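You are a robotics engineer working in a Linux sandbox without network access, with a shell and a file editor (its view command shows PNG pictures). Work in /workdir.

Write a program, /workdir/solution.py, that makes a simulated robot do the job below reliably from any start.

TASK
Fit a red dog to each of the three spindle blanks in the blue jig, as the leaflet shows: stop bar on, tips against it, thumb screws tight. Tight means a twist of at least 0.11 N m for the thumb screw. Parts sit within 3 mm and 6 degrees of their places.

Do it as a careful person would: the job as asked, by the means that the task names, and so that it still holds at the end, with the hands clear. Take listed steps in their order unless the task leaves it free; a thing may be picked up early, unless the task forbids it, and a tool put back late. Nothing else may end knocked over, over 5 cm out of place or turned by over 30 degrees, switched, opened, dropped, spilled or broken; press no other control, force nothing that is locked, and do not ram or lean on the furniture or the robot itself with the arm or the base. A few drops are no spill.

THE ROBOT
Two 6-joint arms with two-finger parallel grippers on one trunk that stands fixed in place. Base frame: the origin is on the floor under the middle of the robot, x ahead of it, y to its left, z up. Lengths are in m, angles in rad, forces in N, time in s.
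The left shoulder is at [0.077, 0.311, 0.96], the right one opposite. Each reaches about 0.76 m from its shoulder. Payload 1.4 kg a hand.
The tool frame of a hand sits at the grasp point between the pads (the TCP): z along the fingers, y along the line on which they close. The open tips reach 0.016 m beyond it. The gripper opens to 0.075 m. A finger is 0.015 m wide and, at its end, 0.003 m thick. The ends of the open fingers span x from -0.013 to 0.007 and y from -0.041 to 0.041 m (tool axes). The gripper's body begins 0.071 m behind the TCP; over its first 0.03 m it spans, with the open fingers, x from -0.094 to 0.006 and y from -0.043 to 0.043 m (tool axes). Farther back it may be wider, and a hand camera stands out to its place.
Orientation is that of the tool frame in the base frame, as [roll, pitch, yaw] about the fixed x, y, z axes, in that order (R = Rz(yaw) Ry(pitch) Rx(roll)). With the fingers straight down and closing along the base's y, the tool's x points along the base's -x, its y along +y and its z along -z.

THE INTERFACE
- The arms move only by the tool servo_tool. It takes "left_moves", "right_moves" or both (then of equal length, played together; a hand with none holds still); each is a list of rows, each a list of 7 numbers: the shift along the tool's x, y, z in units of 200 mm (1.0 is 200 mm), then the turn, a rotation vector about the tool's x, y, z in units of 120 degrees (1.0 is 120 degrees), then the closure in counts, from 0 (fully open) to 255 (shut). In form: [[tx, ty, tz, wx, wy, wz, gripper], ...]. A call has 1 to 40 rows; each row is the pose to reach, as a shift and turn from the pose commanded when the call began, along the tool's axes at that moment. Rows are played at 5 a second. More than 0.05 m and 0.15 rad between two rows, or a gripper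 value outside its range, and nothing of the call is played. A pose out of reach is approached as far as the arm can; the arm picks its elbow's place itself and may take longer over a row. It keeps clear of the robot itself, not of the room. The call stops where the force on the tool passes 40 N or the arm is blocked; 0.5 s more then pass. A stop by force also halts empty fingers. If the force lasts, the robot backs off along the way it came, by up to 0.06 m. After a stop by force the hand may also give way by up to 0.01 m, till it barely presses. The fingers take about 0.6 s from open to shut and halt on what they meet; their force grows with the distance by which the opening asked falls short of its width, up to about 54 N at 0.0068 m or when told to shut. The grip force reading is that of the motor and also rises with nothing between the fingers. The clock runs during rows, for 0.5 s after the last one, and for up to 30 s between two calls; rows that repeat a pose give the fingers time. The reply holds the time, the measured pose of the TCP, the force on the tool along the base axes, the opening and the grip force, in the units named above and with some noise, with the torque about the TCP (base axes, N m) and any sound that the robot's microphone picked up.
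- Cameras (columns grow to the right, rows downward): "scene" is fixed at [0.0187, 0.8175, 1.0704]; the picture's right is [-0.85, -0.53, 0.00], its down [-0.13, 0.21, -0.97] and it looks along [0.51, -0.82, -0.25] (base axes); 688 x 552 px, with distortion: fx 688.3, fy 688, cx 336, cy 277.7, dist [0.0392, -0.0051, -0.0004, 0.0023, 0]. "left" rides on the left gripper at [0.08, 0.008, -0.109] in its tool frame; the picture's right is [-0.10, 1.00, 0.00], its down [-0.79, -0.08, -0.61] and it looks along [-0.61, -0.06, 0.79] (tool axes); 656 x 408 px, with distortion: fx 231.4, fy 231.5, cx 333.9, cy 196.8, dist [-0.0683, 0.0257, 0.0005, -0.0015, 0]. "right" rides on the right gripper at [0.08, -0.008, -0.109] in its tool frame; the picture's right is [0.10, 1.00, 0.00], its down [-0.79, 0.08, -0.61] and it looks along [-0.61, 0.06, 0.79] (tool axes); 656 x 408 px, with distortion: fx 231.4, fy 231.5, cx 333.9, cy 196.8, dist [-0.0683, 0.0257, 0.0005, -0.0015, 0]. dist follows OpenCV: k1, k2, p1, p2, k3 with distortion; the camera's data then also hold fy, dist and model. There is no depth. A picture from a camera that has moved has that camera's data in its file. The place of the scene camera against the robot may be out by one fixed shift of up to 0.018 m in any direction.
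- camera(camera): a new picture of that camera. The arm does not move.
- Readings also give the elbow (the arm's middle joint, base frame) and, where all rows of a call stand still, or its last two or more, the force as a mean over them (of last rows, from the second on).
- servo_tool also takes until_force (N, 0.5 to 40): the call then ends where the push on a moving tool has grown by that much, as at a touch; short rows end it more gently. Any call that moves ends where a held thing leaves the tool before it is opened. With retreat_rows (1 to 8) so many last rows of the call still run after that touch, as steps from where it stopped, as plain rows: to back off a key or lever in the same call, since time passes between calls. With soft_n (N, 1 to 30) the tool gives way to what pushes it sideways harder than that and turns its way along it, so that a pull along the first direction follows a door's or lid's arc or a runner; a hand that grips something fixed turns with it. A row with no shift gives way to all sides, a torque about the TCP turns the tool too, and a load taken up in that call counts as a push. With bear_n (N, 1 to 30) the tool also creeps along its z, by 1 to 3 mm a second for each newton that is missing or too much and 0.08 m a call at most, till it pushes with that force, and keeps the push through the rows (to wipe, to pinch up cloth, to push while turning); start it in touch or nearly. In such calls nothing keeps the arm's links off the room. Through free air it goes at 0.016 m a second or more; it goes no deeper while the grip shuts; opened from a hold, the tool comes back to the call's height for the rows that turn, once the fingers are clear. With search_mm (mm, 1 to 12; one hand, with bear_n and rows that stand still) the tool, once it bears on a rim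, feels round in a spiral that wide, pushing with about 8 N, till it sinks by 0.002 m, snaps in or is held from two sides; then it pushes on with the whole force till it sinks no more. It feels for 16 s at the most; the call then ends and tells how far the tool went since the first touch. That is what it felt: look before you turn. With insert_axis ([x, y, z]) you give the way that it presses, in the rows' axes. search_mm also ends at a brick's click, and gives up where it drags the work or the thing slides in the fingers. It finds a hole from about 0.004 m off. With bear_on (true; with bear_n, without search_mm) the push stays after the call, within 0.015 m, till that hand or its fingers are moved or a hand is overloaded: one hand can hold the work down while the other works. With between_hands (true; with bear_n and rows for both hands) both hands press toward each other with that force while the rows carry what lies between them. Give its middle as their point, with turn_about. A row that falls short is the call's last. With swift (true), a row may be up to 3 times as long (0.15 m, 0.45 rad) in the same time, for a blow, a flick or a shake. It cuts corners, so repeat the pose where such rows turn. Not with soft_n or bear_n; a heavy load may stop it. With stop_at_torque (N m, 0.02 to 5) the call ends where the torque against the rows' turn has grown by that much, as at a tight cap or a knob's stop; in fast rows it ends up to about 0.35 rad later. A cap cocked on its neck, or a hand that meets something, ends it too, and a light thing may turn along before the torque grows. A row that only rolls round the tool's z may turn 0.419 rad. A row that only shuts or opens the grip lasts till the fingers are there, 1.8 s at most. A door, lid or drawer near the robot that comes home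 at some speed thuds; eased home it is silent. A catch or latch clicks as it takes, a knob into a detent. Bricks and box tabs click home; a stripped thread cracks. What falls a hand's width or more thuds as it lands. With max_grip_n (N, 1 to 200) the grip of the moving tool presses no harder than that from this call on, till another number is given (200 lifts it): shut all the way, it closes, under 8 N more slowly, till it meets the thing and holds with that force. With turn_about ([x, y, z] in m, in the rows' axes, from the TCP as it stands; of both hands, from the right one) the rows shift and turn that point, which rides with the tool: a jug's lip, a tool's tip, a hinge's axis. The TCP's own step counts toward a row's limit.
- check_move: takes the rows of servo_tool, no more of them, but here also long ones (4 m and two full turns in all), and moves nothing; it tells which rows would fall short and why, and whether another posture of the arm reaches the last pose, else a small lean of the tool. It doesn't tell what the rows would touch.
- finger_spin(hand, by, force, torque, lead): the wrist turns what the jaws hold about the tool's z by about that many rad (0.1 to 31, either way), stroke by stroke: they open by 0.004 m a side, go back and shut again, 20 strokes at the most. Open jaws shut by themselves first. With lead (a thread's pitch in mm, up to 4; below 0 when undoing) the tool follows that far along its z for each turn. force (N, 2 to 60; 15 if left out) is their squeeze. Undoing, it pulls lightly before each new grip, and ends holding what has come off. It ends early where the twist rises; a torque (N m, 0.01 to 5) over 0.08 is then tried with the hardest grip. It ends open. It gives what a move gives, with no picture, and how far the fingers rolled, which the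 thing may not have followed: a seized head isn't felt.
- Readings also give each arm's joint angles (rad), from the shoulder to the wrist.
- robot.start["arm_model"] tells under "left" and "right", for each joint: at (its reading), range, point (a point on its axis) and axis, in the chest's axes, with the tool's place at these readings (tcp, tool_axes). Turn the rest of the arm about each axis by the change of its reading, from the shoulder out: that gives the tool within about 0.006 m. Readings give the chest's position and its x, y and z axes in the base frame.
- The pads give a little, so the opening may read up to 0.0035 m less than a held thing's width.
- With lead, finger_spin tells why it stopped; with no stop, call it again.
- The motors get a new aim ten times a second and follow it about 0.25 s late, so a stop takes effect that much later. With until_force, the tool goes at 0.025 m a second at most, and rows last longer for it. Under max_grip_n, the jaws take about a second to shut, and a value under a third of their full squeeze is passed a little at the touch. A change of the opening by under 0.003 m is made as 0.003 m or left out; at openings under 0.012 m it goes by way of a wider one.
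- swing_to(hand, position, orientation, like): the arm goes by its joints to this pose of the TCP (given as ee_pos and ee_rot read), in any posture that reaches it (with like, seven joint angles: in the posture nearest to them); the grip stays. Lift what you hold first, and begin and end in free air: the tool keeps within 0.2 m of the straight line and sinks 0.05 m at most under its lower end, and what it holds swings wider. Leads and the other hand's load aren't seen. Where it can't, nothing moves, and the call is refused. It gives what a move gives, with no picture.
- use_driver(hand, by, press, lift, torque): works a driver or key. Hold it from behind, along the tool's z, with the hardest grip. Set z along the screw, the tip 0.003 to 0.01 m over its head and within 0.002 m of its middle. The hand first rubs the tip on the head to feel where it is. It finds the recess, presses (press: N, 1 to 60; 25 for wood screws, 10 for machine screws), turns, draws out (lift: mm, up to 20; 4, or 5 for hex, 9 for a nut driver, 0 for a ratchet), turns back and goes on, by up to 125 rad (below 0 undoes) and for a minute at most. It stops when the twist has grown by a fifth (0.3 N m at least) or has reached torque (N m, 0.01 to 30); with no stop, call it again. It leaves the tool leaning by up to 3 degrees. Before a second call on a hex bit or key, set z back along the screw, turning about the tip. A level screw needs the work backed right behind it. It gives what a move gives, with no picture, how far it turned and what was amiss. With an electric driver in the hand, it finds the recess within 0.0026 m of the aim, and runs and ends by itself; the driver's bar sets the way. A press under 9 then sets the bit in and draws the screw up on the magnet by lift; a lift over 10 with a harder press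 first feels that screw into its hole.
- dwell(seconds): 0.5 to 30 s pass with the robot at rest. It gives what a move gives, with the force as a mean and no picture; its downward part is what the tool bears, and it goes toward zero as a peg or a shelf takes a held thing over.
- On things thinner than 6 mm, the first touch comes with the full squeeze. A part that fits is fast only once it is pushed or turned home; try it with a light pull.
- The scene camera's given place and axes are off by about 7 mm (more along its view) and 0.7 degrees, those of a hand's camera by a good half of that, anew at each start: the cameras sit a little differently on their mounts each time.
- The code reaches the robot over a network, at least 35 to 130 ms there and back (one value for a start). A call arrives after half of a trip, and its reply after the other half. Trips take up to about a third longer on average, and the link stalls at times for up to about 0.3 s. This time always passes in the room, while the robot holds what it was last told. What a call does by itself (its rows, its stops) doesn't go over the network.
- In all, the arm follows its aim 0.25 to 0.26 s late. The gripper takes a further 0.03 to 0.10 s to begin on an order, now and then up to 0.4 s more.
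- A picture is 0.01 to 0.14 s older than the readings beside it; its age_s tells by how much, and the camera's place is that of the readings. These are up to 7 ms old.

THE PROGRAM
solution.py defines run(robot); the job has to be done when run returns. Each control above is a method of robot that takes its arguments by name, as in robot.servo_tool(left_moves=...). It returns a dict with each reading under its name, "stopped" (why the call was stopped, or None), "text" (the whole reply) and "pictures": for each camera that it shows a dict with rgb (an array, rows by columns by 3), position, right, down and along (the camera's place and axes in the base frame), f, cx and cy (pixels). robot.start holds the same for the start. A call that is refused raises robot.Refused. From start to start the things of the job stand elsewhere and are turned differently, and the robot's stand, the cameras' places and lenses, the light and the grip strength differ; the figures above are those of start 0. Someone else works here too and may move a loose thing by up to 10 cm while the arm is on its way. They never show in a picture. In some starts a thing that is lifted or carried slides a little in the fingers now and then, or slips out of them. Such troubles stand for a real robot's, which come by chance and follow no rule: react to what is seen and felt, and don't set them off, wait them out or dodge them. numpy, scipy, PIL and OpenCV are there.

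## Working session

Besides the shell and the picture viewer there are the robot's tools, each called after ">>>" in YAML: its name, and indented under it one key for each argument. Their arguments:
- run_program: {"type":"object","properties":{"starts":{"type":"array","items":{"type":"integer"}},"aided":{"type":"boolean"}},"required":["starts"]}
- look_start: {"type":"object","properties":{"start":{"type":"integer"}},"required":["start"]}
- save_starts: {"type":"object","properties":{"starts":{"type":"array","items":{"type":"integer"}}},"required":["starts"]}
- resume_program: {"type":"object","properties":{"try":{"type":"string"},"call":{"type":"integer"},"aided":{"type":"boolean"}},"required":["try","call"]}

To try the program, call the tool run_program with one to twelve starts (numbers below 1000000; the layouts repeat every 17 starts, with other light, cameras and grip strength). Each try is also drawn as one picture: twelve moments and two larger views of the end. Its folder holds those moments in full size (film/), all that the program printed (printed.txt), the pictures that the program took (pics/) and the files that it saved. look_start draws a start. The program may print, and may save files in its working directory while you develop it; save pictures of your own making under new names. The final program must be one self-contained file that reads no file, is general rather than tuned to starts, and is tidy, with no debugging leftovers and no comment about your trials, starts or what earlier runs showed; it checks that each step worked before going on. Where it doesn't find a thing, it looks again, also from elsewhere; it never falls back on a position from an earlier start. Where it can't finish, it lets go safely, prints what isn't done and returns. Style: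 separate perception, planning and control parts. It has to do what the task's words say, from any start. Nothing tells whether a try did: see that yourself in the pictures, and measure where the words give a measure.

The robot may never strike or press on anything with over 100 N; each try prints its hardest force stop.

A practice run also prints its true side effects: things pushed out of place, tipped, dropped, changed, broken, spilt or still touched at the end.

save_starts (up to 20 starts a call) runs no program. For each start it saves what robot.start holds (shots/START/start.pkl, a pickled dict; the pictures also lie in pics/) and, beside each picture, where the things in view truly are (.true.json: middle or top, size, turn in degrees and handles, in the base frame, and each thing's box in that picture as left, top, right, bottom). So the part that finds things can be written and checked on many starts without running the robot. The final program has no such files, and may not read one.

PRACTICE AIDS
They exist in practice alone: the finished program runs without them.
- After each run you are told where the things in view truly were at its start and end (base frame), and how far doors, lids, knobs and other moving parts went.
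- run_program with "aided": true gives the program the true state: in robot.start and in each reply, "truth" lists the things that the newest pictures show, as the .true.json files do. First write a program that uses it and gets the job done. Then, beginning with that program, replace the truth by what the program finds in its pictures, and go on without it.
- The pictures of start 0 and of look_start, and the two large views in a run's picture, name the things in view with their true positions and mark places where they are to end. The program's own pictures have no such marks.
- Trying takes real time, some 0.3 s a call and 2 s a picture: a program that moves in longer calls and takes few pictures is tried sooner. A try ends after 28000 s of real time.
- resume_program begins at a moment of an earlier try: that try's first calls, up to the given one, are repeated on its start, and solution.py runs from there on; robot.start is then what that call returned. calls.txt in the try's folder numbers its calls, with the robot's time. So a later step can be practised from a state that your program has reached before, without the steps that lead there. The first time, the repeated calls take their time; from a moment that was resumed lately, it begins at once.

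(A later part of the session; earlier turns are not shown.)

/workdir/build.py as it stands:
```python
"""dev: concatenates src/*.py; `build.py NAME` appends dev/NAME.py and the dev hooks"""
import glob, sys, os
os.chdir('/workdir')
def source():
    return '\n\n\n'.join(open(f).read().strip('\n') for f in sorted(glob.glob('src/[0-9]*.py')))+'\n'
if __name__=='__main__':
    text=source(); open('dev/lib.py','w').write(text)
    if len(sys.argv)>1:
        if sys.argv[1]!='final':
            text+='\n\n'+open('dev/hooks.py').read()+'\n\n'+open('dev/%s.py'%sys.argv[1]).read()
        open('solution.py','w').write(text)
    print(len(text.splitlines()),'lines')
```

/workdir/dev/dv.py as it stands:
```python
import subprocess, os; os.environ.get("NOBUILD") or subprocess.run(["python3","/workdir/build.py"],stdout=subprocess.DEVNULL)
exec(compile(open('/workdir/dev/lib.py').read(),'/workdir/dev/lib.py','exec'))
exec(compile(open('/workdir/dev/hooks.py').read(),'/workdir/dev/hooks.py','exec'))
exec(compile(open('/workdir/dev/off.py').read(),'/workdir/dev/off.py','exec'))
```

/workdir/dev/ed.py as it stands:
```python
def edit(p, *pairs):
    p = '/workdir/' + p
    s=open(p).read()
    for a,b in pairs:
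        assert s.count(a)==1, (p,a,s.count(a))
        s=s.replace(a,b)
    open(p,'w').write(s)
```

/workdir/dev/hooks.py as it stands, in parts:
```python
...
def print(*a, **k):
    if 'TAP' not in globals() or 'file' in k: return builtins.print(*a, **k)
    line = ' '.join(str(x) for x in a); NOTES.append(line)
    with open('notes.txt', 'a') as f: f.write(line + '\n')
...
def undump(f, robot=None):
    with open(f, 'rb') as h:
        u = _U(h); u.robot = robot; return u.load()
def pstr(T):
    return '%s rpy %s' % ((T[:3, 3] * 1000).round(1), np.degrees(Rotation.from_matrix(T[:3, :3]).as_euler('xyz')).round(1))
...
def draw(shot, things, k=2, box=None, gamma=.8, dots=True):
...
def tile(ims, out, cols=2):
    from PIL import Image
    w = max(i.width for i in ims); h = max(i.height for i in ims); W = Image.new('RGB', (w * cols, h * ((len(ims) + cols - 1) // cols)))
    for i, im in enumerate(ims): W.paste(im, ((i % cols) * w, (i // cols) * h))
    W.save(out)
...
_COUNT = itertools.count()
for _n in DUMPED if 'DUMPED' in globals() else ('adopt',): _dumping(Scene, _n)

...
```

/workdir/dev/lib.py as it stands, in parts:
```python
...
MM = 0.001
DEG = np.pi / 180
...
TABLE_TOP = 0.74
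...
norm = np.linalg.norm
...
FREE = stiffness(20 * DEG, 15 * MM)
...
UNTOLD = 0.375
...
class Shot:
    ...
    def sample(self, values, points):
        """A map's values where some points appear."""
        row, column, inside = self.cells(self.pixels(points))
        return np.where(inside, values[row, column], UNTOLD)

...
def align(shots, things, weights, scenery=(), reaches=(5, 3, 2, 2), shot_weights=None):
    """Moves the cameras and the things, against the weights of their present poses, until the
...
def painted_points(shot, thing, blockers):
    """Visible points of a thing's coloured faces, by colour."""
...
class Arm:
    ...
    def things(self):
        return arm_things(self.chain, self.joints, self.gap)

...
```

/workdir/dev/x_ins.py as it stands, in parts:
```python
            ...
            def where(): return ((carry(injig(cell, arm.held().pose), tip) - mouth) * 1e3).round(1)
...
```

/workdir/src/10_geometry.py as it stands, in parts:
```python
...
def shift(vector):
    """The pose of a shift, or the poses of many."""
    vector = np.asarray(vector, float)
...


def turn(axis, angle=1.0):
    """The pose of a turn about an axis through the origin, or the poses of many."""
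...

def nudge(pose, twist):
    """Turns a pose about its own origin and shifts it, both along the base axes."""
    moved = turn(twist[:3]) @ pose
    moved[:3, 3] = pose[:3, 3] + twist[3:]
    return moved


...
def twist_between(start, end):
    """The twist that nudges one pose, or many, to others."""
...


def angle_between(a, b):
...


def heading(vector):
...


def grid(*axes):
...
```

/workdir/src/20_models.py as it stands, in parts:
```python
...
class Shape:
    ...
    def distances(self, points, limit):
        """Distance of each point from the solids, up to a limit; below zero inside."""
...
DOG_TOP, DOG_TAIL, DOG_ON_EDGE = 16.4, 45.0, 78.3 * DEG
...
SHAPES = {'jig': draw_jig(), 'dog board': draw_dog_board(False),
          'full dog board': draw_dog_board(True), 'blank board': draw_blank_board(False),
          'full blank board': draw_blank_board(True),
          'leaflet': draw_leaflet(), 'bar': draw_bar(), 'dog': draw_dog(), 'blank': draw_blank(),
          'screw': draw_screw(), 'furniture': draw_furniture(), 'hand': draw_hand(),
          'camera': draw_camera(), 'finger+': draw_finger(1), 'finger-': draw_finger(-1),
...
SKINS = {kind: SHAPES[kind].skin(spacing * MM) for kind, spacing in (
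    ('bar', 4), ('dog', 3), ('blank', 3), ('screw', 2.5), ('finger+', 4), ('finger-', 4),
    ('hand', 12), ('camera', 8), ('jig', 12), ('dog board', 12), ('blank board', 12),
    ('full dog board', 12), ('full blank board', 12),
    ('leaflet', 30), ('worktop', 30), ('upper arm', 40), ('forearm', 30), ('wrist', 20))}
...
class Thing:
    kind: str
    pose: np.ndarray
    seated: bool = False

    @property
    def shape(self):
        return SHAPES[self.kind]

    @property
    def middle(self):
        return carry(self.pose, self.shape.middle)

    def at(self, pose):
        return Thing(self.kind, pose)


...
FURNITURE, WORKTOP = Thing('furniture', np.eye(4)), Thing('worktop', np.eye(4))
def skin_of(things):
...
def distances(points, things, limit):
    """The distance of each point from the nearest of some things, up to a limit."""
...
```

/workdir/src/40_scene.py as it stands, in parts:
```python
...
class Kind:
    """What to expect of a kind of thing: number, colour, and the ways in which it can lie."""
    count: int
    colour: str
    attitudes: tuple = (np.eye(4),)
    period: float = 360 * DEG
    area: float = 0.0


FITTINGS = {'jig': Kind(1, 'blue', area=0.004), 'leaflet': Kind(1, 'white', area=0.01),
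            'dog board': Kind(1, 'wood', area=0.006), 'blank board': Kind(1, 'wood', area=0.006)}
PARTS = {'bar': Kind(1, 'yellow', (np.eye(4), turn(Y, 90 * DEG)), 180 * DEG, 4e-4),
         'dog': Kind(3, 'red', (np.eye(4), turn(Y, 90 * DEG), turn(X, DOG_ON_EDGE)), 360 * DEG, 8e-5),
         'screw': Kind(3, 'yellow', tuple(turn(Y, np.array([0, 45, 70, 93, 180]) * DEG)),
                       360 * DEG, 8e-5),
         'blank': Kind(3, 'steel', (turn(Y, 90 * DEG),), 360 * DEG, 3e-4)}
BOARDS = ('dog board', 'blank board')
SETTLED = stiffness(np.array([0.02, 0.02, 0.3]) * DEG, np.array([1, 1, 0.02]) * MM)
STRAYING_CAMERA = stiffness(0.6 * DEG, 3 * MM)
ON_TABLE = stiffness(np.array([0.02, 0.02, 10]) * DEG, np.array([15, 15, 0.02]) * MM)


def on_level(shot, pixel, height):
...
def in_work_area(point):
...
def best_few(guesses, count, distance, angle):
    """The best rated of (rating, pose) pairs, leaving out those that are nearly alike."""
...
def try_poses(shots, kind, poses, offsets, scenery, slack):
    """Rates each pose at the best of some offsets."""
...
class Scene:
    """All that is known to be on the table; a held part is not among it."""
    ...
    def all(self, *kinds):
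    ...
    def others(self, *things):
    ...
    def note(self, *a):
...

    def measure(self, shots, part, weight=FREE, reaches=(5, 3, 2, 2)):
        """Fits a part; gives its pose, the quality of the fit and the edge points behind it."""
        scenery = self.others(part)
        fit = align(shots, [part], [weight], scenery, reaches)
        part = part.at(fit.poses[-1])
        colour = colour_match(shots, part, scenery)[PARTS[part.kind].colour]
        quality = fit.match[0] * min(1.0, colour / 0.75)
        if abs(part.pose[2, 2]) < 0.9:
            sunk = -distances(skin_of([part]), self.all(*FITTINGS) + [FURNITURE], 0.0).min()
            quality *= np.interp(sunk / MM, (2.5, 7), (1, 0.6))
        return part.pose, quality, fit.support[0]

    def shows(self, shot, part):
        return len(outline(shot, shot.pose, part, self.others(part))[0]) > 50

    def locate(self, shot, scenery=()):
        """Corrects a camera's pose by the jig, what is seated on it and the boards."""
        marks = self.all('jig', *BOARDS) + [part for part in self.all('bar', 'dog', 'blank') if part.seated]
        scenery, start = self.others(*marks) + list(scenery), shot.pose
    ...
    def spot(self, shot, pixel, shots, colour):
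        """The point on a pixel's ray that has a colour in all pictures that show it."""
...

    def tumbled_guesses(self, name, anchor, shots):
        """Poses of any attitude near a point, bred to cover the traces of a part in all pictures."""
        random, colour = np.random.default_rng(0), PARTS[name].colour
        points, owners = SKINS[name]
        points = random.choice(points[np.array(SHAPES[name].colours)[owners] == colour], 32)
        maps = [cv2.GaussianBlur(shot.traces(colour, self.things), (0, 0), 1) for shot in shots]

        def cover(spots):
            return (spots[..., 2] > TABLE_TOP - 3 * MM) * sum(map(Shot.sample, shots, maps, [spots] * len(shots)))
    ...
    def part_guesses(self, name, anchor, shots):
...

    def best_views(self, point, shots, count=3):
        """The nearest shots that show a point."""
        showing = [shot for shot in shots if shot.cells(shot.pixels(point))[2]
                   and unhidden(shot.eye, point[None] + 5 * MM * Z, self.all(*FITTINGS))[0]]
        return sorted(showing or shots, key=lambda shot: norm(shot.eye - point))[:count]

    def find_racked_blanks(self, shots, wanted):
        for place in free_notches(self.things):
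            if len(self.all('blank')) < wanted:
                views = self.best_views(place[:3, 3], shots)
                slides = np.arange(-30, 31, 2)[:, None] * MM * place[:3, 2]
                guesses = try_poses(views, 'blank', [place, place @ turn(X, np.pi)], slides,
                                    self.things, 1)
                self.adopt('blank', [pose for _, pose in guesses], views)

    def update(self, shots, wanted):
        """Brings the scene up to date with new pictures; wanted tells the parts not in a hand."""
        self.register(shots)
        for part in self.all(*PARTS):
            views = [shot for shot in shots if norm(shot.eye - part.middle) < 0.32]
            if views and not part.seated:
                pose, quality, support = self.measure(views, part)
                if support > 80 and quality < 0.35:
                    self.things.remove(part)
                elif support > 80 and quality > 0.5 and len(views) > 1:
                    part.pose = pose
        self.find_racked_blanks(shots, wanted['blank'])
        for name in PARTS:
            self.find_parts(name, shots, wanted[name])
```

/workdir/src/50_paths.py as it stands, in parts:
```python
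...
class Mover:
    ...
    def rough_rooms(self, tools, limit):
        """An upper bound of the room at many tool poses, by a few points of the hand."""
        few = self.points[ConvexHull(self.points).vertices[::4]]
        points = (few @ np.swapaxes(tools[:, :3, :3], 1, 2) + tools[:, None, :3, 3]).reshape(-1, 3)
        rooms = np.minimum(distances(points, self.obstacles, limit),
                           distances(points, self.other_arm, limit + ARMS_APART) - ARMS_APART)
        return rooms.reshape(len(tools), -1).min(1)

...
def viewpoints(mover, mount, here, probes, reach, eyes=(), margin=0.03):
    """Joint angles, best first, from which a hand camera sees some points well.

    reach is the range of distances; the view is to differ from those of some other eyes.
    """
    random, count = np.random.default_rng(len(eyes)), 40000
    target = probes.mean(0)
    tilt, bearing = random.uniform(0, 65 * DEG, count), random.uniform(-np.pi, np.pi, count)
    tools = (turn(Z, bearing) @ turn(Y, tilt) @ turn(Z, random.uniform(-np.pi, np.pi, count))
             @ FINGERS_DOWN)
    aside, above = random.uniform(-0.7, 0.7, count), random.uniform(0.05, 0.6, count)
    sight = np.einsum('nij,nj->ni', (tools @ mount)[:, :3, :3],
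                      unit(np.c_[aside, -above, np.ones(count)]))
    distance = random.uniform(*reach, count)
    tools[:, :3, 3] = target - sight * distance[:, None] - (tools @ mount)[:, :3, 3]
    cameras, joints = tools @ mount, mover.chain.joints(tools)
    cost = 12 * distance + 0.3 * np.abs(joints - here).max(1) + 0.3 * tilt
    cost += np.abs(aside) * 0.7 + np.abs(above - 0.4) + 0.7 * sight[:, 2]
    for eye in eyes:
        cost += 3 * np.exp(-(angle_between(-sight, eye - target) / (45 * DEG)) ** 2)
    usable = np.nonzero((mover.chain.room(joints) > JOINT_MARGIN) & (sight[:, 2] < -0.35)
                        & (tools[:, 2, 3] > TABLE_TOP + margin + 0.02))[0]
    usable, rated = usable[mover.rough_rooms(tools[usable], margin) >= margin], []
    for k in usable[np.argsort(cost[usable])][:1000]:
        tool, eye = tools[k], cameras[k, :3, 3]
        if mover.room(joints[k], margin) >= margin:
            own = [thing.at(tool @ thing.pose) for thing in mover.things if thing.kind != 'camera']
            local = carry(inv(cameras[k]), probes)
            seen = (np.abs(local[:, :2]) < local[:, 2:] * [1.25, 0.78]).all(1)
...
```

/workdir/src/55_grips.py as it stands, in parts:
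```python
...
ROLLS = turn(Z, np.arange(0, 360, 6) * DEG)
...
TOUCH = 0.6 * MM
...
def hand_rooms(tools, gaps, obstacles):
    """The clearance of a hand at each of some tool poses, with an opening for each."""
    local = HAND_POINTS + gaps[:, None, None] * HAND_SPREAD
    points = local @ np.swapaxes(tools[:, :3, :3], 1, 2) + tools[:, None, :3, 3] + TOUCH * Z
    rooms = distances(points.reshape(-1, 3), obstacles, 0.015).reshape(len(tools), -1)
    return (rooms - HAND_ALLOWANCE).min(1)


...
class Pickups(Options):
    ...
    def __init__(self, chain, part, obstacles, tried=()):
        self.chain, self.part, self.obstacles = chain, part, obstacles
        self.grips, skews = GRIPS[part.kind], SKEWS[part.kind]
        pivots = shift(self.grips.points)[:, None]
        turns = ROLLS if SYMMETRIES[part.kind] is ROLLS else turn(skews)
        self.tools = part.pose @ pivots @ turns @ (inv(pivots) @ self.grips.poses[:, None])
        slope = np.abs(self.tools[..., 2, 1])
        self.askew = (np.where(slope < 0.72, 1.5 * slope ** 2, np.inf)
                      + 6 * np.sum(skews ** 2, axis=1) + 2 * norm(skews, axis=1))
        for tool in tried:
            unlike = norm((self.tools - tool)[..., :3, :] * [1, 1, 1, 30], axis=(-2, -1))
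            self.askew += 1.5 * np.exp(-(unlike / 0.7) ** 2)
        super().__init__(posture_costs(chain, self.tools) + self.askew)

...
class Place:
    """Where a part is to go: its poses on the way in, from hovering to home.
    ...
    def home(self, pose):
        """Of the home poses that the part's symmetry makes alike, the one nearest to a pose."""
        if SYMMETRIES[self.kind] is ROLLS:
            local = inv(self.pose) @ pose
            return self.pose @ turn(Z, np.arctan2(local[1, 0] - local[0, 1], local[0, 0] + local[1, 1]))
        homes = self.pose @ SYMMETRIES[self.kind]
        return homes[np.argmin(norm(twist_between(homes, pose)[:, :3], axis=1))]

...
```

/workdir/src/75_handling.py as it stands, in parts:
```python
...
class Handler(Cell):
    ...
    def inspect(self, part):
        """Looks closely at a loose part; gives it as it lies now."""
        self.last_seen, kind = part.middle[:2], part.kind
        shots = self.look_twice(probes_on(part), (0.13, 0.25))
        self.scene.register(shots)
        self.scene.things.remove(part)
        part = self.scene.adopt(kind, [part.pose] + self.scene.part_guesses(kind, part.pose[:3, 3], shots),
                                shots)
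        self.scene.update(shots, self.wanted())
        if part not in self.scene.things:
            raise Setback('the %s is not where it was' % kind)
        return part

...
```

```bash
cat /tmp/o1 /tmp/o2 | cut -c1-100
```

```text
4 adopt_064_3.pkl bar 3 0.99 0.99 k2/12 0.8s  0deg 0.0mm
4 adopt_064_4.pkl dog 3 0.86 0.86 k0/12 1.2s  0deg 0.0mm
4 adopt_064_5.pkl dog 3 0.88 0.62 k8/12 0.8s  11deg 0.4mm
4 adopt_064_6.pkl dog 3 0.82 0.50 k0/12 0.8s  20deg 1.4mm
4 adopt_064_7.pkl screw 3 0.76 0.53 k4/12 1.0s  16deg 2.6mm
4 adopt_064_8.pkl screw 3 0.72 0.72 k0/12 1.7s  0deg 0.1mm
4 adopt_064_9.pkl screw 3 0.74 0.52 k2/12 1.6s  102deg 7.5mm
4 adopt_071_10.pkl bar 2 0.97 0.60 k0/12 0.6s  3deg 2.5mm
4 adopt_116_11.pkl dog 2 0.74 0.56 k0/12 0.5s  18deg 0.7mm
4 adopt_116_12.pkl dog 1 0.90 0.58 k9/12 0.3s  108deg 79.7mm
4 adopt_165_13.pkl dog 2 0.86 0.86 k8/12 1.1s  0deg 0.0mm
4 adopt_210_14.pkl dog 2 0.80 0.80 k7/12 1.0s  0deg 0.0mm
4 adopt_394_18.pkl screw 2 0.78 0.50 k5/12 0.5s  8deg 3.7mm
4 adopt_427_19.pkl screw 2 0.51 0.52 k2/12 0.4s  15deg 3.1mm
4 adopt_459_20.pkl screw 2 0.73 0.48 k10/12 0.5s  169deg 3.5mm
4 adopt_491_21.pkl screw 2 0.79 0.51 k7/12 0.5s  16deg 3.1mm
4 adopt_516_22.pkl screw 2 0.84 0.66 k5/12 1.0s  4deg 0.7mm
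4 adopt_523_23.pkl screw 2 0.79 0.50 k10/12 0.4s  9deg 1.8mm
4 adopt_556_24.pkl screw 1 0.84 0.54 k8/12 0.5s  178deg 3.2mm
4 adopt_556_25.pkl screw 2 0.81 0.82 k8/12 0.6s  0deg 0.1mm
7 adopt_064_3.pkl bar 3 0.99 0.99 k1/12 1.1s  0deg 0.0mm
7 adopt_064_4.pkl dog 3 0.91 0.51 k11/12 1.2s  157deg 4.6mm
7 adopt_064_5.pkl dog 3 0.91 0.58 k3/12 0.8s  22deg 0.8mm
7 adopt_064_6.pkl dog 3 0.92 0.92 k10/12 0.8s  0deg 0.0mm
7 adopt_064_7.pkl screw 3 0.80 0.63 k1/12 0.8s  8deg 0.3mm
7 adopt_064_8.pkl screw 3 0.88 0.73 k10/12 0.8s  179deg 0.1mm
7 adopt_064_9.pkl screw 3 0.84 0.66 k1/12 0.8s  177deg 0.3mm
7 adopt_071_10.pkl bar 2 1.00 1.00 k1/12 0.8s  0deg 0.0mm
7 adopt_116_11.pkl dog 2 0.80 0.49 k7/12 0.5s  54deg 0.8mm
7 adopt_151_12.pkl dog 2 0.86 0.58 k4/12 0.5s  12deg 1.5mm
7 adopt_190_13.pkl dog 2 0.87 0.62 k2/12 0.5s  14deg 3.8mm
7 adopt_387_18.pkl screw 2 0.76 0.52 k1/12 0.5s  32deg 2.2mm
7 adopt_419_19.pkl screw 2 0.79 0.81 k10/12 0.7s  0deg 0.2mm
7 adopt_451_20.pkl screw 2 0.85 0.75 k0/12 0.5s  4deg 2.2mm
7 adopt_695_21.pkl screw 2 0.84 0.42 k3/12 0.9s  96deg 0.9mm
7 adopt_726_22.pkl screw 2 0.80 0.47 k10/12 0.5s  89deg 1.9mm
7 adopt_759_23.pkl screw 2 0.80 0.55 k10/12 0.5s  83deg 1.6mm
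7 adopt_945_24.pkl screw 2 0.84 0.48 k6/12 0.5s  164deg 5.0mm
7 adopt_977_25.pkl screw 2 0.71 0.53 k1/12 0.7s  5deg 6.7mm
9 adopt_064_3.pkl bar 3 0.94 0.95 k7/12 0.7s  0deg 0.0mm
9 adopt_064_4.pkl dog 3 0.82 0.53 k1/12 1.6s  162deg 1.5mm
9 adopt_064_5.pkl dog 3 0.85 0.64 k11/12 1.4s  112deg 41.1mm
9 adopt_064_6.pkl dog 3 0.93 0.78 k0/12 0.7s  16deg 0.5mm
9 adopt_064_7.pkl screw 3 0.79 0.78 k3/12 1.5s  2deg 0.5mm
9 adopt_064_8.pkl screw 3 0.74 0.48 k2/12 1.2s  30deg 3.2mm
9 adopt_064_9.pkl screw 3 0.79 0.45 k9/12 1.3s  44deg 4.4mm
9 adopt_071_10.pkl bar 2 0.62 0.64 k7/12 1.2s  43deg 11.0mm
9 adopt_224_11.pkl dog 2 0.84 0.38 k3/12 0.5s  131deg 2.8mm
9 adopt_263_12.pkl dog 2 0.88 0.68 k11/12 0.6s  12deg 0.3mm
9 adopt_308_13.pkl dog 2 0.72 0.55 k1/12 1.0s  20deg 0.7mm
9 adopt_308_14.pkl screw 1 0.57 0.16 k9/12 0.4s  90deg 45.4mm
9 adopt_526_18.pkl screw 2 0.77 0.76 k3/12 0.5s  0deg 0.2mm
9 adopt_706_19.pkl screw 2 0.74 0.40 k3/12 0.5s  43deg 1.9mm
9 adopt_866_20.pkl screw 2 0.67 0.54 k3/12 0.5s  9deg 0.8mm
9 adopt_898_21.pkl screw 2 0.79 0.45 k6/12 0.6s  10deg 2.4mm
9 adopt_930_22.pkl screw 2 0.68 0.57 k8/12 0.6s  9deg 1.7mm
9 adopt_1009_23.pkl screw 2 0.57 0.63 k4/12 0.8s  1deg 0.1mm
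9 adopt_1041_24.pkl screw 2 0.76 0.45 k8/12 0.6s  70deg 0.6mm
10 adopt_064_3.pkl bar 3 0.94 0.94 k5/12 1.2s  0deg 0.0mm
10 adopt_064_4.pkl dog 3 0.87 0.87 k0/12 1.2s  0deg 0.1mm
10 adopt_064_5.pkl dog 3 0.89 0.71 k8/12 0.7s  165deg 0.5mm
10 adopt_064_6.pkl dog 3 0.87 0.87 k4/12 0.8s  0deg 0.0mm
10 adopt_064_7.pkl screw 3 0.64 0.71 k5/12 0.8s  173deg 1.3mm
10 adopt_064_8.pkl screw 3 0.82 0.52 k7/12 0.7s  97deg 4.7mm
10 adopt_064_9.pkl screw 3 0.80 0.80 k8/12 0.7s  0deg 0.0mm
10 adopt_071_10.pkl bar 2 0.98 0.99 k2/12 0.5s  0deg 0.0mm
10 adopt_116_11.pkl dog 2 0.93 0.93 k1/12 0.6s  0deg 0.0mm
10 adopt_161_12.pkl dog 2 0.74 0.50 k10/12 0.9s  21deg 1.1mm
10 adopt_196_13.pkl dog 2 0.78 0.55 k8/12 0.9s  164deg 9.4mm
10 adopt_420_19.pkl screw 2 0.73 0.73 k6/12 0.5s  0deg 0.8mm
10 adopt_605_20.pkl screw 2 0.76 0.75 k5/12 0.8s  0deg 0.0mm
10 adopt_635_21.pkl screw 2 0.70 0.71 k9/12 0.5s  0deg 0.0mm
10 adopt_667_22.pkl screw 2 0.77 0.66 k1/12 0.7s  4deg 2.7mm
10 adopt_904_23.pkl screw 2 0.70 0.55 k6/12 0.6s  10deg 3.4mm
10 adopt_938_24.pkl screw 2 0.75 0.55 k10/12 0.6s  112deg 2.4mm
10 adopt_970_25.pkl screw 2 0.71 0.57 k1/12 0.6s  88deg 2.6mm
```

```bash
cd /workdir; cat > /tmp/e1.py <<'E'
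exec(open('/workdir/dev/ed.py').read())
s=open('/workdir/src/40_scene.py').read()
a=s.index('    def tumbled_guesses'); b=s.index('    def best_views')
new='''    def resting_guesses(self, name, anchor, shots):
        """Poses near a point in the attitudes in which a kind of part usually lies."""
        kind, guesses = PARTS[name], []
        near, wide = np.arange(-4, 5, 2) * MM, np.arange(-8, 9, 2) * MM
        for attitude in kind.attitudes:
            upright_screw = name == 'screw' and abs(attitude[2, 2]) > 0.99
            yaws = np.arange(0, 1e-3 if upright_screw else kind.period, (6 if name in LONG else 15) * DEG)
            for pose in shift(anchor) @ turn(Z, yaws) @ attitude:
                slides = np.arange(-48, 49, 4) * MM if name in LONG else np.arange(-12, 13, 4) * MM
                offsets = slides[:, None, None] * Thing(name, pose).lengthwise + grid(near, near, near[::2])
                offsets = grid(wide, wide, wide[1:-1]) if name == 'screw' else offsets.reshape(-1, 3)
                guesses += try_poses(shots, name, [pose], offsets, self.things, 3 if name in LONG else 1)
        return best_few(guesses, 5, 0.01, 25 * DEG)

    def tumbled_guesses(self, name, anchor, shots):
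        """Poses of any attitude near a point, bred to cover the traces of a part in all pictures."""
        random, shape, colour = np.random.default_rng(0), SHAPES[name], PARTS[name].colour
        points, owners = SKINS[name]
        points = random.choice(points[np.array(shape.colours)[owners] == colour], 32)
        maps = [cv2.GaussianBlur(shot.traces(colour, self.things), (0, 0), 1) for shot in shots]

        def cover(spots):
            above = spots[..., 2] > TABLE_TOP - 3 * MM
            return above * sum(shot.sample(traces, spots) for shot, traces in zip(shots, maps))

        def fittest(broods, count):
            ratings = np.array([cover(carry_all(brood, points)).mean(1) for brood in broods])
            best = np.arange(len(broods))[:, None], np.argsort(-ratings)[:, :count]
            return ratings[best].ravel(), broods[best].reshape(-1, 4, 4)

        seeds = anchor + random.uniform(-1, 1, (100000, 3)) * np.minimum(shape.size + 0.01, (1, 1, 0.05))
        seeds = seeds[np.argsort(-cover(seeds))[:3000]]
        seeds = seeds[np.argsort(distances(seeds, self.things, 0.0) < -MM, kind='stable')[:400]]
        spins = Rotation.from_quat(random.normal(size=(40000, 4))).as_rotvec().reshape(10, 4000, 3)
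        ratings, poses = fittest(shift(random.choice(seeds, (10, 4000))) @ turn(spins)
                                 @ shift(-random.choice(points, (10, 4000))), 12)
        strides = np.clip((shape.high - shape.low) / 0.03, 1, 3)
        for spread in np.array([6, 5, 4, 3, 2, 1.5, 1]) * MM:
            steps, spins = random.normal(size=(2, len(poses), 50, 3)) * np.linspace(0, spread, 50)[:, None]
            ratings, poses = fittest(poses[:, None] @ shift(steps * strides) @ turn(spins / shape.size), 1)
        if name in ROUND:
            axes = poses[:, :3, 2]
            poses = shift(poses[:, :3, 3]) @ turn(Z, heading(axes)) @ turn(Y, angle_between(axes, Z))
        return best_few(zip(ratings, poses), 12, 0.008, 20 * DEG)

    def varied_guesses(self, name, pose, shots):
        """The likeliest poses among some that are a little turned from a pose, or end for end."""
        near = np.array([-2, 0, 2]) * MM
        steps = np.array([-1, 0, 1]) * min(0.005 / SHAPES[name].size, 14 * DEG)
        turns = turn(grid(steps, steps, [0] if name in ROUND else steps * 2))
        if name == 'blank':
            turns = np.r_[turns, turn(X, [np.pi])]
        slides = np.arange(-12, 13, 3 if name in LONG else 24) * MM * (name in LONG)
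        offsets = slides[:, None, None] * Thing(name, pose).lengthwise + grid(near, near, near)
        return best_few(try_poses(shots, name, pose @ turns, offsets.reshape(-1, 3), self.things, 1),
                        4, 0.002, 2 * DEG)

    def best_fit(self, name, poses, shots, rivals=()):
        fits = [self.measure(shots, Thing(name, pose), reaches=(7, 5, 3, 2, 2)) for pose in poses]
        return max([*rivals, *fits], key=lambda fit: fit.merit)

    def recognise(self, name, anchor, shots, expected=()):
        """The best fit of a part near a point; ever wider guesses are tried while it is unclear."""
        fit = self.best_fit(name, [*expected, *self.resting_guesses(name, anchor, shots)], shots)
        if fit.quality < CLEAR and name != 'screw':
            fit = self.best_fit(name, self.tumbled_guesses(name, anchor, shots), shots, [fit])
        for _ in range(3):
            if 0.3 < fit.quality < CLEAR:
                last, fit = fit, self.best_fit(name, self.varied_guesses(name, fit.pose, shots), shots, [fit])
                if fit.merit < last.merit + 0.01:
                    break
        return fit

    def adopt(self, name, fit):
        """Takes a part in if its fit is good enough, and gives it."""
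        self.note('adopt', name, fit.quality, fit.support, pstr(fit.pose))
        if fit.quality < PARTS[name].least or fit.support < 50 or not in_work_area(fit.pose[:3, 3]):
            return None
        self.things.append(Thing(name, fit.pose))
        return self.things[-1]

    def find_parts(self, name, shots, wanted):
        """Looks for parts of a kind until the scene has the wanted number."""
        kind, tried = PARTS[name], []
        for _ in range(6):
            if len(self.all(name)) >= wanted:
                return
            blobs = sorted(((count, shot, pixel) for shot in shots
                            for count, pixel in self.blobs(shot, kind, TABLE_TOP + 0.02)),
                           key=lambda blob: -blob[0])
            anchors = (self.spot(shot, pixel, shots, kind.colour) for _, shot, pixel in blobs)
            anchor = next((a for a in anchors if all(norm(a - b) > 0.012 for b in tried)), None)
            if anchor is None:
                return
            tried.append(anchor)
            self.adopt(name, self.recognise(name, anchor, self.best_views(anchor, shots)))

'''
s=s[:a]+new+s[b:]
a=s.index('    def measure'); b=s.index('    def shows')
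s=s[:a]+'''    def measure(self, shots, part, weight=FREE, reaches=(5, 3, 2, 2)):
        """Fits a part, and rates the fit by its edges, its colour and how the part would rest."""
        scenery, colour = self.others(part), PARTS[part.kind].colour
        fit = align(shots, [part], [weight], scenery, reaches)
        part = part.at(fit.poses[-1])
        traces = np.concatenate([shot.sample(cv2.dilate(shot.traces(colour, scenery), np.ones((3, 3))),
                                             painted_points(shot, part, scenery + shot.bystanders)[colour])
                                 for shot in shots] + [[UNTOLD] * 20])
        share = np.average(traces, weights=np.where(traces == UNTOLD, 0.08, 1))
        quality = fit.match[0] * min(1.0, share / 0.75)
        if abs(part.pose[2, 2]) < 0.9:
            skin = skin_of([part])
            sunk = -distances(skin, self.all(*FITTINGS) + [FURNITURE], 0.0).min()
            afloat = distances(skin, scenery + [FURNITURE], 0.02).min()
            quality *= np.interp(max(sunk, afloat / 2) / MM, (2.5, 7), (1, 0.6))
        return Measure(part.pose, quality, fit.support[0])

'''+s[b:]
open('/workdir/src/40_scene.py','w').write(s)
edit('src/40_scene.py',
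('''    """What to expect of a kind of thing: number, colour, and the ways in which it can lie."""''',
 '''    """What to expect of a kind of thing: number, colour, the ways in which it usually lies,
    and the least area of its colour and quality of its fit."""'''),
('''    area: float = 0.0

''','''    area: float = 0.0
    least: float = 0.45


@dataclass
class Measure:
    """A part's pose by some pictures, the quality of that fit and the edge points behind it."""
    pose: np.ndarray
    quality: float
    support: float

    @property
    def merit(self):
        return self.quality * self.support / (self.support + 30)

'''),
('180 * DEG, 4e-4)','180 * DEG, 4e-4, 0.68)'),
("turn(X, DOG_ON_EDGE)), 360 * DEG, 8e-5)","turn(X, DOG_ON_EDGE)), 360 * DEG, 8e-5, 0.52)"),
('360 * DEG, 3e-4)}','360 * DEG, 3e-4, 0.58)}'),
("BOARDS = ('dog board', 'blank board')\n","BOARDS, LONG, ROUND = ('dog board', 'blank board'), ('bar', 'blank'), ('blank', 'screw')\nCLEAR = 0.78\n"),
("self.adopt('blank', [pose for _, pose in guesses], views)","self.adopt('blank', self.best_fit('blank', [pose for _, pose in guesses], views))"),
('''                pose, quality, support = self.measure(views, part)
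                if support > 80 and quality < 0.35:
                    self.things.remove(part)
                elif support > 80 and quality > 0.5 and len(views) > 1:
                    part.pose = pose
''','''                fit = self.measure(views, part)
                if fit.support > 80 and fit.quality < 0.35:
                    self.things.remove(part)
                elif fit.support > 80 and fit.quality > 0.5 and len(views) > 1:
                    part.pose = fit.pose
'''))
edit('src/10_geometry.py',
('''def nudge(''','''def carry_all(poses, points):
    """Points as each of many poses carries them."""
    return points @ np.swapaxes(poses[:, :3, :3], 1, 2) + poses[:, None, :3, 3]


def nudge('''))
edit('src/20_models.py',
('''    def at(self, pose):''','''    @property
    def lengthwise(self):
        return self.pose[:3, np.argmax(self.shape.high - self.shape.low)]

    def at(self, pose):'''))
edit('src/50_paths.py',
("(few @ np.swapaxes(tools[:, :3, :3], 1, 2) + tools[:, None, :3, 3]).reshape(-1, 3)","carry_all(tools, few).reshape(-1, 3)"),
('''    for eye in eyes:
        cost += 3 * np.exp(-(angle_between(-sight, eye - target) / (45 * DEG)) ** 2)
''','''    _, extents, axes = np.linalg.svd(probes - target)
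    telling = axes[1:] if extents[0] > 3 * extents[1] else axes
    for eye in eyes:
        cost += 3 * np.exp(-(angle_between(-sight @ telling.T, telling @ (eye - target)) / (45 * DEG)) ** 2)
'''),
('''    reach is the range of distances; the view is to differ from those of some other eyes.
''','''    reach is the range of distances. The view is to differ from those of some other eyes;
    for a long thing, only the angle around it counts.
'''))
edit('src/55_grips.py',
("local @ np.swapaxes(tools[:, :3, :3], 1, 2) + tools[:, None, :3, 3] + TOUCH * Z","carry_all(tools, local) + TOUCH * Z"),
("SYMMETRIES[part.kind] is ROLLS","part.kind in ROUND"),("SYMMETRIES[self.kind] is ROLLS","self.kind in ROUND"))
edit('src/75_handling.py',
('''self.scene.adopt(kind, [part.pose] + self.scene.part_guesses(kind, part.pose[:3, 3], shots),
                                shots)''','''self.scene.adopt(kind, self.scene.recognise(kind, part.pose[:3, 3], shots, [part.pose]))'''))
edit('dev/hooks.py',("else ('adopt',)","else ('recognise',)"))
E
python3 /tmp/e1.py; cat > /tmp/t2.py <<'E'
exec(open('/workdir/dev/dv.py').read())
import glob
Scene.note=lambda *a:None
for st in sys.argv[1:]:
  fs=sorted(glob.glob('/workdir/runs/034_start%s/adopt_*.pkl'%st), key=lambda f:int(f.split('_')[-1][:-4]))
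  notes=[l for l in open('/workdir/runs/034_start%s/notes.txt'%st) if ' adopt ' in l]
  for f,l in list(zip(fs,notes))[:26]:
    sc,(name,poses,shots),kw=undump(f)
    a=sc.best_fit(name,poses,shots)
    t=time.time(); b=sc.recognise(name,a.pose[:3,3]+[.002,-.002,.001],shots); t=time.time()-t
    keep=PARTS[name].attitudes; PARTS[name].attitudes=(turn([.9,.4,0]),); c=sc.recognise(name,a.pose[:3,3]+[.002,-.002,.001],shots); PARTS[name].attitudes=keep
    def df(b): d=twist_between(Place(name,a.pose[None]).home(b.pose),b.pose); return '%.2f(%.0fdeg %.1fmm)'%(b.quality,norm(d[:3])/DEG,norm(d[3:])/MM)
    print(st,f.split('/')[-1][6:-4],name,len(shots),'%.2f>%.2f'%(float(l.split()[3]),a.quality),df(b),'%.1fs'%t,df(c),flush=True)
E
python3 build.py; (NOBUILD=1 python3 /tmp/t2.py 4 7 > /tmp/o1 2>&1 &  NOBUILD=1 python3 /tmp/t2.py 9 10 > /tmp/o2 2>&1; wait); cat /tmp/o1 /tmp/o2
```

```text
2763 lines
4 064_0 blank 3 0.86>0.86 0.87(0deg 0.1mm) 5.8s 0.86(0deg 0.2mm)
4 064_1 blank 3 0.87>0.87 0.87(0deg 0.0mm) 5.9s 0.88(1deg 50.2mm)
4 064_2 blank 3 0.89>0.89 0.88(0deg 0.0mm) 5.6s 0.89(0deg 0.0mm)
4 064_3 bar 3 0.99>0.99 0.99(0deg 0.0mm) 6.7s 0.99(0deg 0.0mm)
4 064_4 dog 3 0.86>0.86 0.86(0deg 0.0mm) 4.9s 0.86(0deg 0.0mm)
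4 064_5 dog 3 0.88>0.88 0.89(0deg 0.0mm) 4.1s 0.63(160deg 0.9mm)
4 064_6 dog 3 0.82>0.82 0.82(0deg 0.0mm) 3.0s 0.82(0deg 0.0mm)
4 064_7 screw 3 0.76>0.76 0.77(0deg 0.0mm) 3.1s 0.78(0deg 0.0mm)
4 064_8 screw 3 0.72>0.72 0.73(0deg 0.0mm) 3.9s 0.47(10deg 7.5mm)
4 064_9 screw 3 0.74>0.74 0.76(1deg 0.3mm) 4.0s 0.41(87deg 6.1mm)
4 071_10 bar 2 0.97>0.97 0.97(0deg 0.0mm) 4.8s 0.97(0deg 0.0mm)
4 116_11 dog 2 0.74>0.74 0.74(0deg 0.0mm) 3.8s 0.74(0deg 0.0mm)
4 116_12 dog 1 0.90>0.90 0.90(1deg 1.8mm) 0.9s 0.61(133deg 83.4mm)
4 165_13 dog 2 0.86>0.86 0.86(0deg 0.0mm) 2.0s 0.46(150deg 5.7mm)
4 210_14 dog 2 0.80>0.80 0.82(1deg 0.3mm) 1.9s 0.55(45deg 1.1mm)
4 245_15 blank 2 0.71>0.71 0.74(0deg 8.6mm) 7.3s 0.74(0deg 8.6mm)
4 290_16 blank 2 0.73>0.73 0.73(0deg 0.0mm) 7.0s 0.73(5deg 6.4mm)
4 345_17 blank 2 0.83>0.83 0.80(1deg 0.5mm) 4.0s 0.81(0deg 0.0mm)
4 394_18 screw 2 0.78>0.78 0.77(0deg 0.1mm) 2.8s 0.47(70deg 1.8mm)
4 427_19 screw 2 0.51>0.51 0.70(6deg 2.3mm) 2.8s 0.70(6deg 2.3mm)
4 459_20 screw 2 0.73>0.73 0.74(0deg 0.2mm) 2.2s 0.76(0deg 0.2mm)
4 491_21 screw 2 0.79>0.79 0.79(0deg 0.0mm) 1.9s 0.79(0deg 0.1mm)
4 516_22 screw 2 0.84>0.84 0.84(0deg 0.0mm) 2.2s 0.84(1deg 0.1mm)
4 523_23 screw 2 0.79>0.79 0.79(0deg 0.0mm) 2.2s 0.77(0deg 0.0mm)
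4 556_24 screw 1 0.84>0.84 0.85(0deg 0.4mm) 1.0s 0.77(71deg 9.5mm)
4 556_25 screw 2 0.81>0.81 0.80(0deg 0.0mm) 2.6s 0.34(56deg 0.5mm)
7 064_0 blank 3 0.82>0.82 0.81(0deg 0.0mm) 5.4s 0.88(0deg 100.1mm)
7 064_1 blank 3 0.86>0.84 0.84(0deg 0.0mm) 5.1s 0.62(32deg 98.9mm)
7 064_2 blank 3 0.88>0.88 0.87(0deg 0.0mm) 5.2s 0.87(0deg 0.0mm)
7 064_3 bar 3 0.99>0.99 0.99(0deg 0.0mm) 5.7s 0.99(0deg 0.0mm)
7 064_4 dog 3 0.91>0.91 0.91(0deg 0.0mm) 2.5s 0.47(84deg 51.9mm)
7 064_5 dog 3 0.91>0.91 0.91(0deg 0.0mm) 3.4s 0.91(0deg 0.0mm)
7 064_6 dog 3 0.92>0.92 0.92(0deg 0.0mm) 2.7s 0.92(0deg 0.0mm)
7 064_7 screw 3 0.80>0.80 0.84(2deg 0.6mm) 2.8s 0.83(3deg 0.5mm)
7 064_8 screw 3 0.88>0.88 0.87(0deg 0.0mm) 2.9s 0.49(109deg 3.3mm)
7 064_9 screw 3 0.84>0.84 0.84(0deg 0.0mm) 3.0s 0.86(0deg 0.0mm)
7 071_10 bar 2 1.00>1.00 1.00(0deg 0.0mm) 4.3s 1.00(0deg 0.0mm)
7 116_11 dog 2 0.80>0.80 0.79(0deg 0.0mm) 1.9s 0.49(169deg 1.4mm)
7 151_12 dog 2 0.86>0.86 0.86(0deg 0.0mm) 1.8s 0.88(0deg 0.0mm)
7 190_13 dog 2 0.87>0.87 0.87(0deg 0.0mm) 1.8s 0.88(0deg 0.0mm)
7 235_14 blank 2 0.79>0.79 0.79(0deg 0.1mm) 5.2s 0.79(0deg 0.1mm)
7 279_15 blank 2 0.79>0.79 0.79(0deg 0.0mm) 3.5s 0.77(0deg 0.2mm)
7 279_16 blank 2 0.72>0.72 0.72(0deg 0.0mm) 5.1s 0.72(0deg 0.0mm)
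7 334_17 blank 2 0.76>0.76 0.76(0deg 0.0mm) 5.5s 0.77(0deg 0.0mm)
7 387_18 screw 2 0.76>0.77 0.52(124deg 1.4mm) 2.7s 0.77(0deg 0.0mm)
7 419_19 screw 2 0.79>0.79 0.79(0deg 0.1mm) 1.8s 0.83(4deg 1.1mm)
7 451_20 screw 2 0.85>0.85 0.85(0deg 0.0mm) 1.8s 0.86(0deg 0.0mm)
7 695_21 screw 2 0.84>0.84 0.83(0deg 0.0mm) 1.9s 0.37(118deg 0.7mm)
7 726_22 screw 2 0.80>0.80 0.82(0deg 0.0mm) 2.0s 0.32(125deg 0.6mm)
7 759_23 screw 2 0.80>0.80 0.80(0deg 0.0mm) 1.8s 0.82(0deg 0.1mm)
7 945_24 screw 2 0.84>0.84 0.83(0deg 0.0mm) 2.0s 0.49(61deg 1.8mm)
7 977_25 screw 2 0.71>0.71 0.72(3deg 0.1mm) 2.1s 0.74(0deg 0.0mm)
9 064_0 blank 3 0.86>0.86 0.86(0deg 0.0mm) 6.4s 0.86(0deg 0.0mm)
9 064_1 blank 3 0.83>0.82 0.82(0deg 0.0mm) 5.6s 0.87(0deg 50.0mm)
9 064_2 blank 3 0.90>0.80 0.80(0deg 0.0mm) 6.2s 0.41(33deg 129.8mm)
9 064_3 bar 3 0.94>0.94 0.94(0deg 0.0mm) 6.3s 0.94(0deg 0.0mm)
9 064_4 dog 3 0.82>0.82 0.82(0deg 0.0mm) 2.7s 0.48(137deg 8.7mm)
9 064_5 dog 3 0.85>0.85 0.85(0deg 0.0mm) 2.7s 0.58(54deg 0.3mm)
9 064_6 dog 3 0.93>0.93 0.93(0deg 0.0mm) 2.6s 0.93(0deg 0.0mm)
9 064_7 screw 3 0.79>0.79 0.78(0deg 0.0mm) 2.8s 0.79(1deg 0.4mm)
9 064_8 screw 3 0.74>0.74 0.80(3deg 1.8mm) 3.2s 0.61(169deg 1.7mm)
9 064_9 screw 3 0.79>0.79 0.80(0deg 0.0mm) 3.4s 0.79(0deg 0.0mm)
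9 071_10 bar 2 0.62>0.62 0.79(18deg 13.5mm) 5.6s 0.79(18deg 13.5mm)
9 224_11 dog 2 0.84>0.84 0.83(0deg 0.0mm) 3.4s 0.43(44deg 0.7mm)
9 263_12 dog 2 0.88>0.88 0.89(1deg 0.2mm) 1.9s 0.88(0deg 0.0mm)
9 308_13 dog 2 0.72>0.72 0.72(4deg 0.5mm) 3.8s 0.73(5deg 0.7mm)
9 308_14 screw 1 0.57>0.57 0.59(1deg 2.3mm) 1.5s 0.17(34deg 6.2mm)
9 349_15 blank 2 0.74>0.63 0.65(0deg 0.2mm) 6.1s 0.65(0deg 0.1mm)
9 424_16 blank 2 0.66>0.60 0.60(0deg 0.0mm) 7.2s 0.60(0deg 0.0mm)
9 481_17 blank 2 0.81>0.80 0.80(0deg 0.0mm) 4.1s 0.80(0deg 0.0mm)
9 526_18 screw 2 0.77>0.77 0.78(0deg 0.0mm) 2.2s 0.75(0deg 0.0mm)
9 706_19 screw 2 0.74>0.74 0.76(1deg 0.2mm) 2.4s 0.29(33deg 4.7mm)
9 866_20 screw 2 0.67>0.67 0.77(5deg 0.7mm) 4.2s 0.79(5deg 0.7mm)
9 898_21 screw 2 0.79>0.79 0.78(0deg 0.0mm) 1.8s 0.79(0deg 0.0mm)
9 930_22 screw 2 0.68>0.68 0.70(1deg 0.6mm) 2.4s 0.71(1deg 0.7mm)
9 1009_23 screw 2 0.57>0.58 0.59(0deg 0.0mm) 2.2s 0.34(48deg 0.5mm)
9 1041_24 screw 2 0.76>0.76 0.75(0deg 0.0mm) 2.2s 0.76(2deg 0.3mm)
10 064_0 blank 3 0.92>0.92 0.93(0deg 0.0mm) 5.3s 0.81(1deg 8.7mm)
10 064_1 blank 3 0.88>0.88 0.89(0deg 0.0mm) 5.4s 0.89(0deg 50.3mm)
10 064_2 blank 3 0.89>0.89 0.89(0deg 0.0mm) 5.5s 0.89(0deg 0.0mm)
10 064_3 bar 3 0.94>0.94 0.94(0deg 0.0mm) 6.7s 0.95(0deg 0.0mm)
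10 064_4 dog 3 0.87>0.87 0.87(0deg 0.0mm) 2.8s 0.85(0deg 0.1mm)
10 064_5 dog 3 0.89>0.89 0.89(0deg 0.0mm) 3.2s 0.70(165deg 0.4mm)
10 064_6 dog 3 0.87>0.87 0.87(0deg 0.0mm) 2.7s 0.87(0deg 0.0mm)
10 064_7 screw 3 0.64>0.64 0.81(1deg 1.2mm) 3.9s 0.81(1deg 1.2mm)
10 064_8 screw 3 0.82>0.82 0.81(1deg 0.2mm) 2.7s 0.81(1deg 0.2mm)
10 064_9 screw 3 0.80>0.80 0.80(0deg 0.0mm) 3.2s 0.81(0deg 0.0mm)
10 071_10 bar 2 0.98>0.98 0.84(0deg 0.4mm) 3.8s 0.98(0deg 0.0mm)
10 116_11 dog 2 0.93>0.93 0.93(0deg 0.0mm) 1.8s 0.93(0deg 0.0mm)
10 161_12 dog 2 0.74>0.74 0.75(0deg 0.1mm) 3.5s 0.57(47deg 12.0mm)
10 196_13 dog 2 0.78>0.78 0.78(3deg 1.1mm) 3.6s 0.78(2deg 1.0mm)
10 231_14 blank 2 0.68>0.65 0.65(0deg 0.0mm) 5.3s 0.38(11deg 14.3mm)
10 276_15 blank 2 0.68>0.68 0.68(0deg 0.0mm) 5.3s 0.68(0deg 0.0mm)
10 331_16 blank 2 0.80>0.80 0.80(0deg 0.0mm) 3.7s 0.80(0deg 0.0mm)
10 362_17 blank 2 0.89>0.89 0.89(0deg 0.0mm) 3.5s 0.88(0deg 0.0mm)
10 369_18 blank 2 0.77>0.77 0.77(0deg 0.0mm) 5.2s 0.77(0deg 0.0mm)
10 420_19 screw 2 0.73>0.73 0.78(3deg 0.4mm) 2.6s 0.79(3deg 0.4mm)
10 605_20 screw 2 0.76>0.76 0.76(1deg 0.1mm) 2.9s 0.77(1deg 0.1mm)
10 635_21 screw 2 0.70>0.70 0.75(4deg 1.5mm) 2.3s 0.71(0deg 0.0mm)
10 667_22 screw 2 0.77>0.77 0.78(0deg 0.0mm) 2.4s 0.76(0deg 0.1mm)
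10 904_23 screw 2 0.70>0.71 0.71(0deg 0.0mm) 2.1s 0.69(0deg 0.0mm)
10 938_24 screw 2 0.75>0.75 0.75(0deg 0.1mm) 2.4s 0.36(109deg 3.5mm)
10 970_25 screw 2 0.71>0.71 0.73(0deg 0.0mm) 2.1s 0.72(8deg 1.4mm)
```

```bash
cd /workdir; cat > /tmp/t3.py <<'E'
exec(open('/workdir/dev/dv.py').read())
import glob
Scene.note=lambda *a:None
ims=[]
for st,n in ((9,'071_10'),(9,'349_15'),(9,'424_16'),(10,'231_14'),(4,'245_15')):
    sc,(name,poses,shots),kw=undump('/workdir/runs/034_start%d/adopt_%s.pkl'%(st,n))
    a=sc.best_fit(name,poses,shots); b=sc.recognise(name,a.pose[:3,3],shots,[a.pose]); print(st,n,pstr(a.pose),pstr(b.pose),b.quality)
    for s in shots:
        im=draw(s,[Thing(name,b.pose)],.8); ims.append(im)
tile(ims,'/tmp/a.png',4)
E
python3 /tmp/t3.py
```

```text
9 071_10 [635.6 323.4 763.2] rpy [ 0.7 -1.2  0.7] [635.3 322.5 749.6] rpy [-179.    19.6  179.2] 0.7844155844155845
9 349_15 [ 476.8 -135.7  770.1] rpy [179.3  89.8  73.2] [ 476.8 -135.6  770. ] rpy [-171.6   89.9   82.3] 0.6433520938113256
9 424_16 [ 524.2 -150.   770. ] rpy [179.6  89.9  73.6] [ 524.2 -150.   770. ] rpy [-179.2   89.9   74.8] 0.6046433413478667
10 231_14 [ 559.5 -236.2  770.1] rpy [  5.7  90.  -95.8] [ 559.5 -236.2  770.1] rpy [ -28.5   90.  -130. ] 0.6553831419611584
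4 245_15 [ 486.8 -360.7  769.9] rpy [-179.3   89.5   91.4] [ 487.2 -360.5  769.3] rpy [ -2.3  89.2 -92.3] 0.7200956937799043
```

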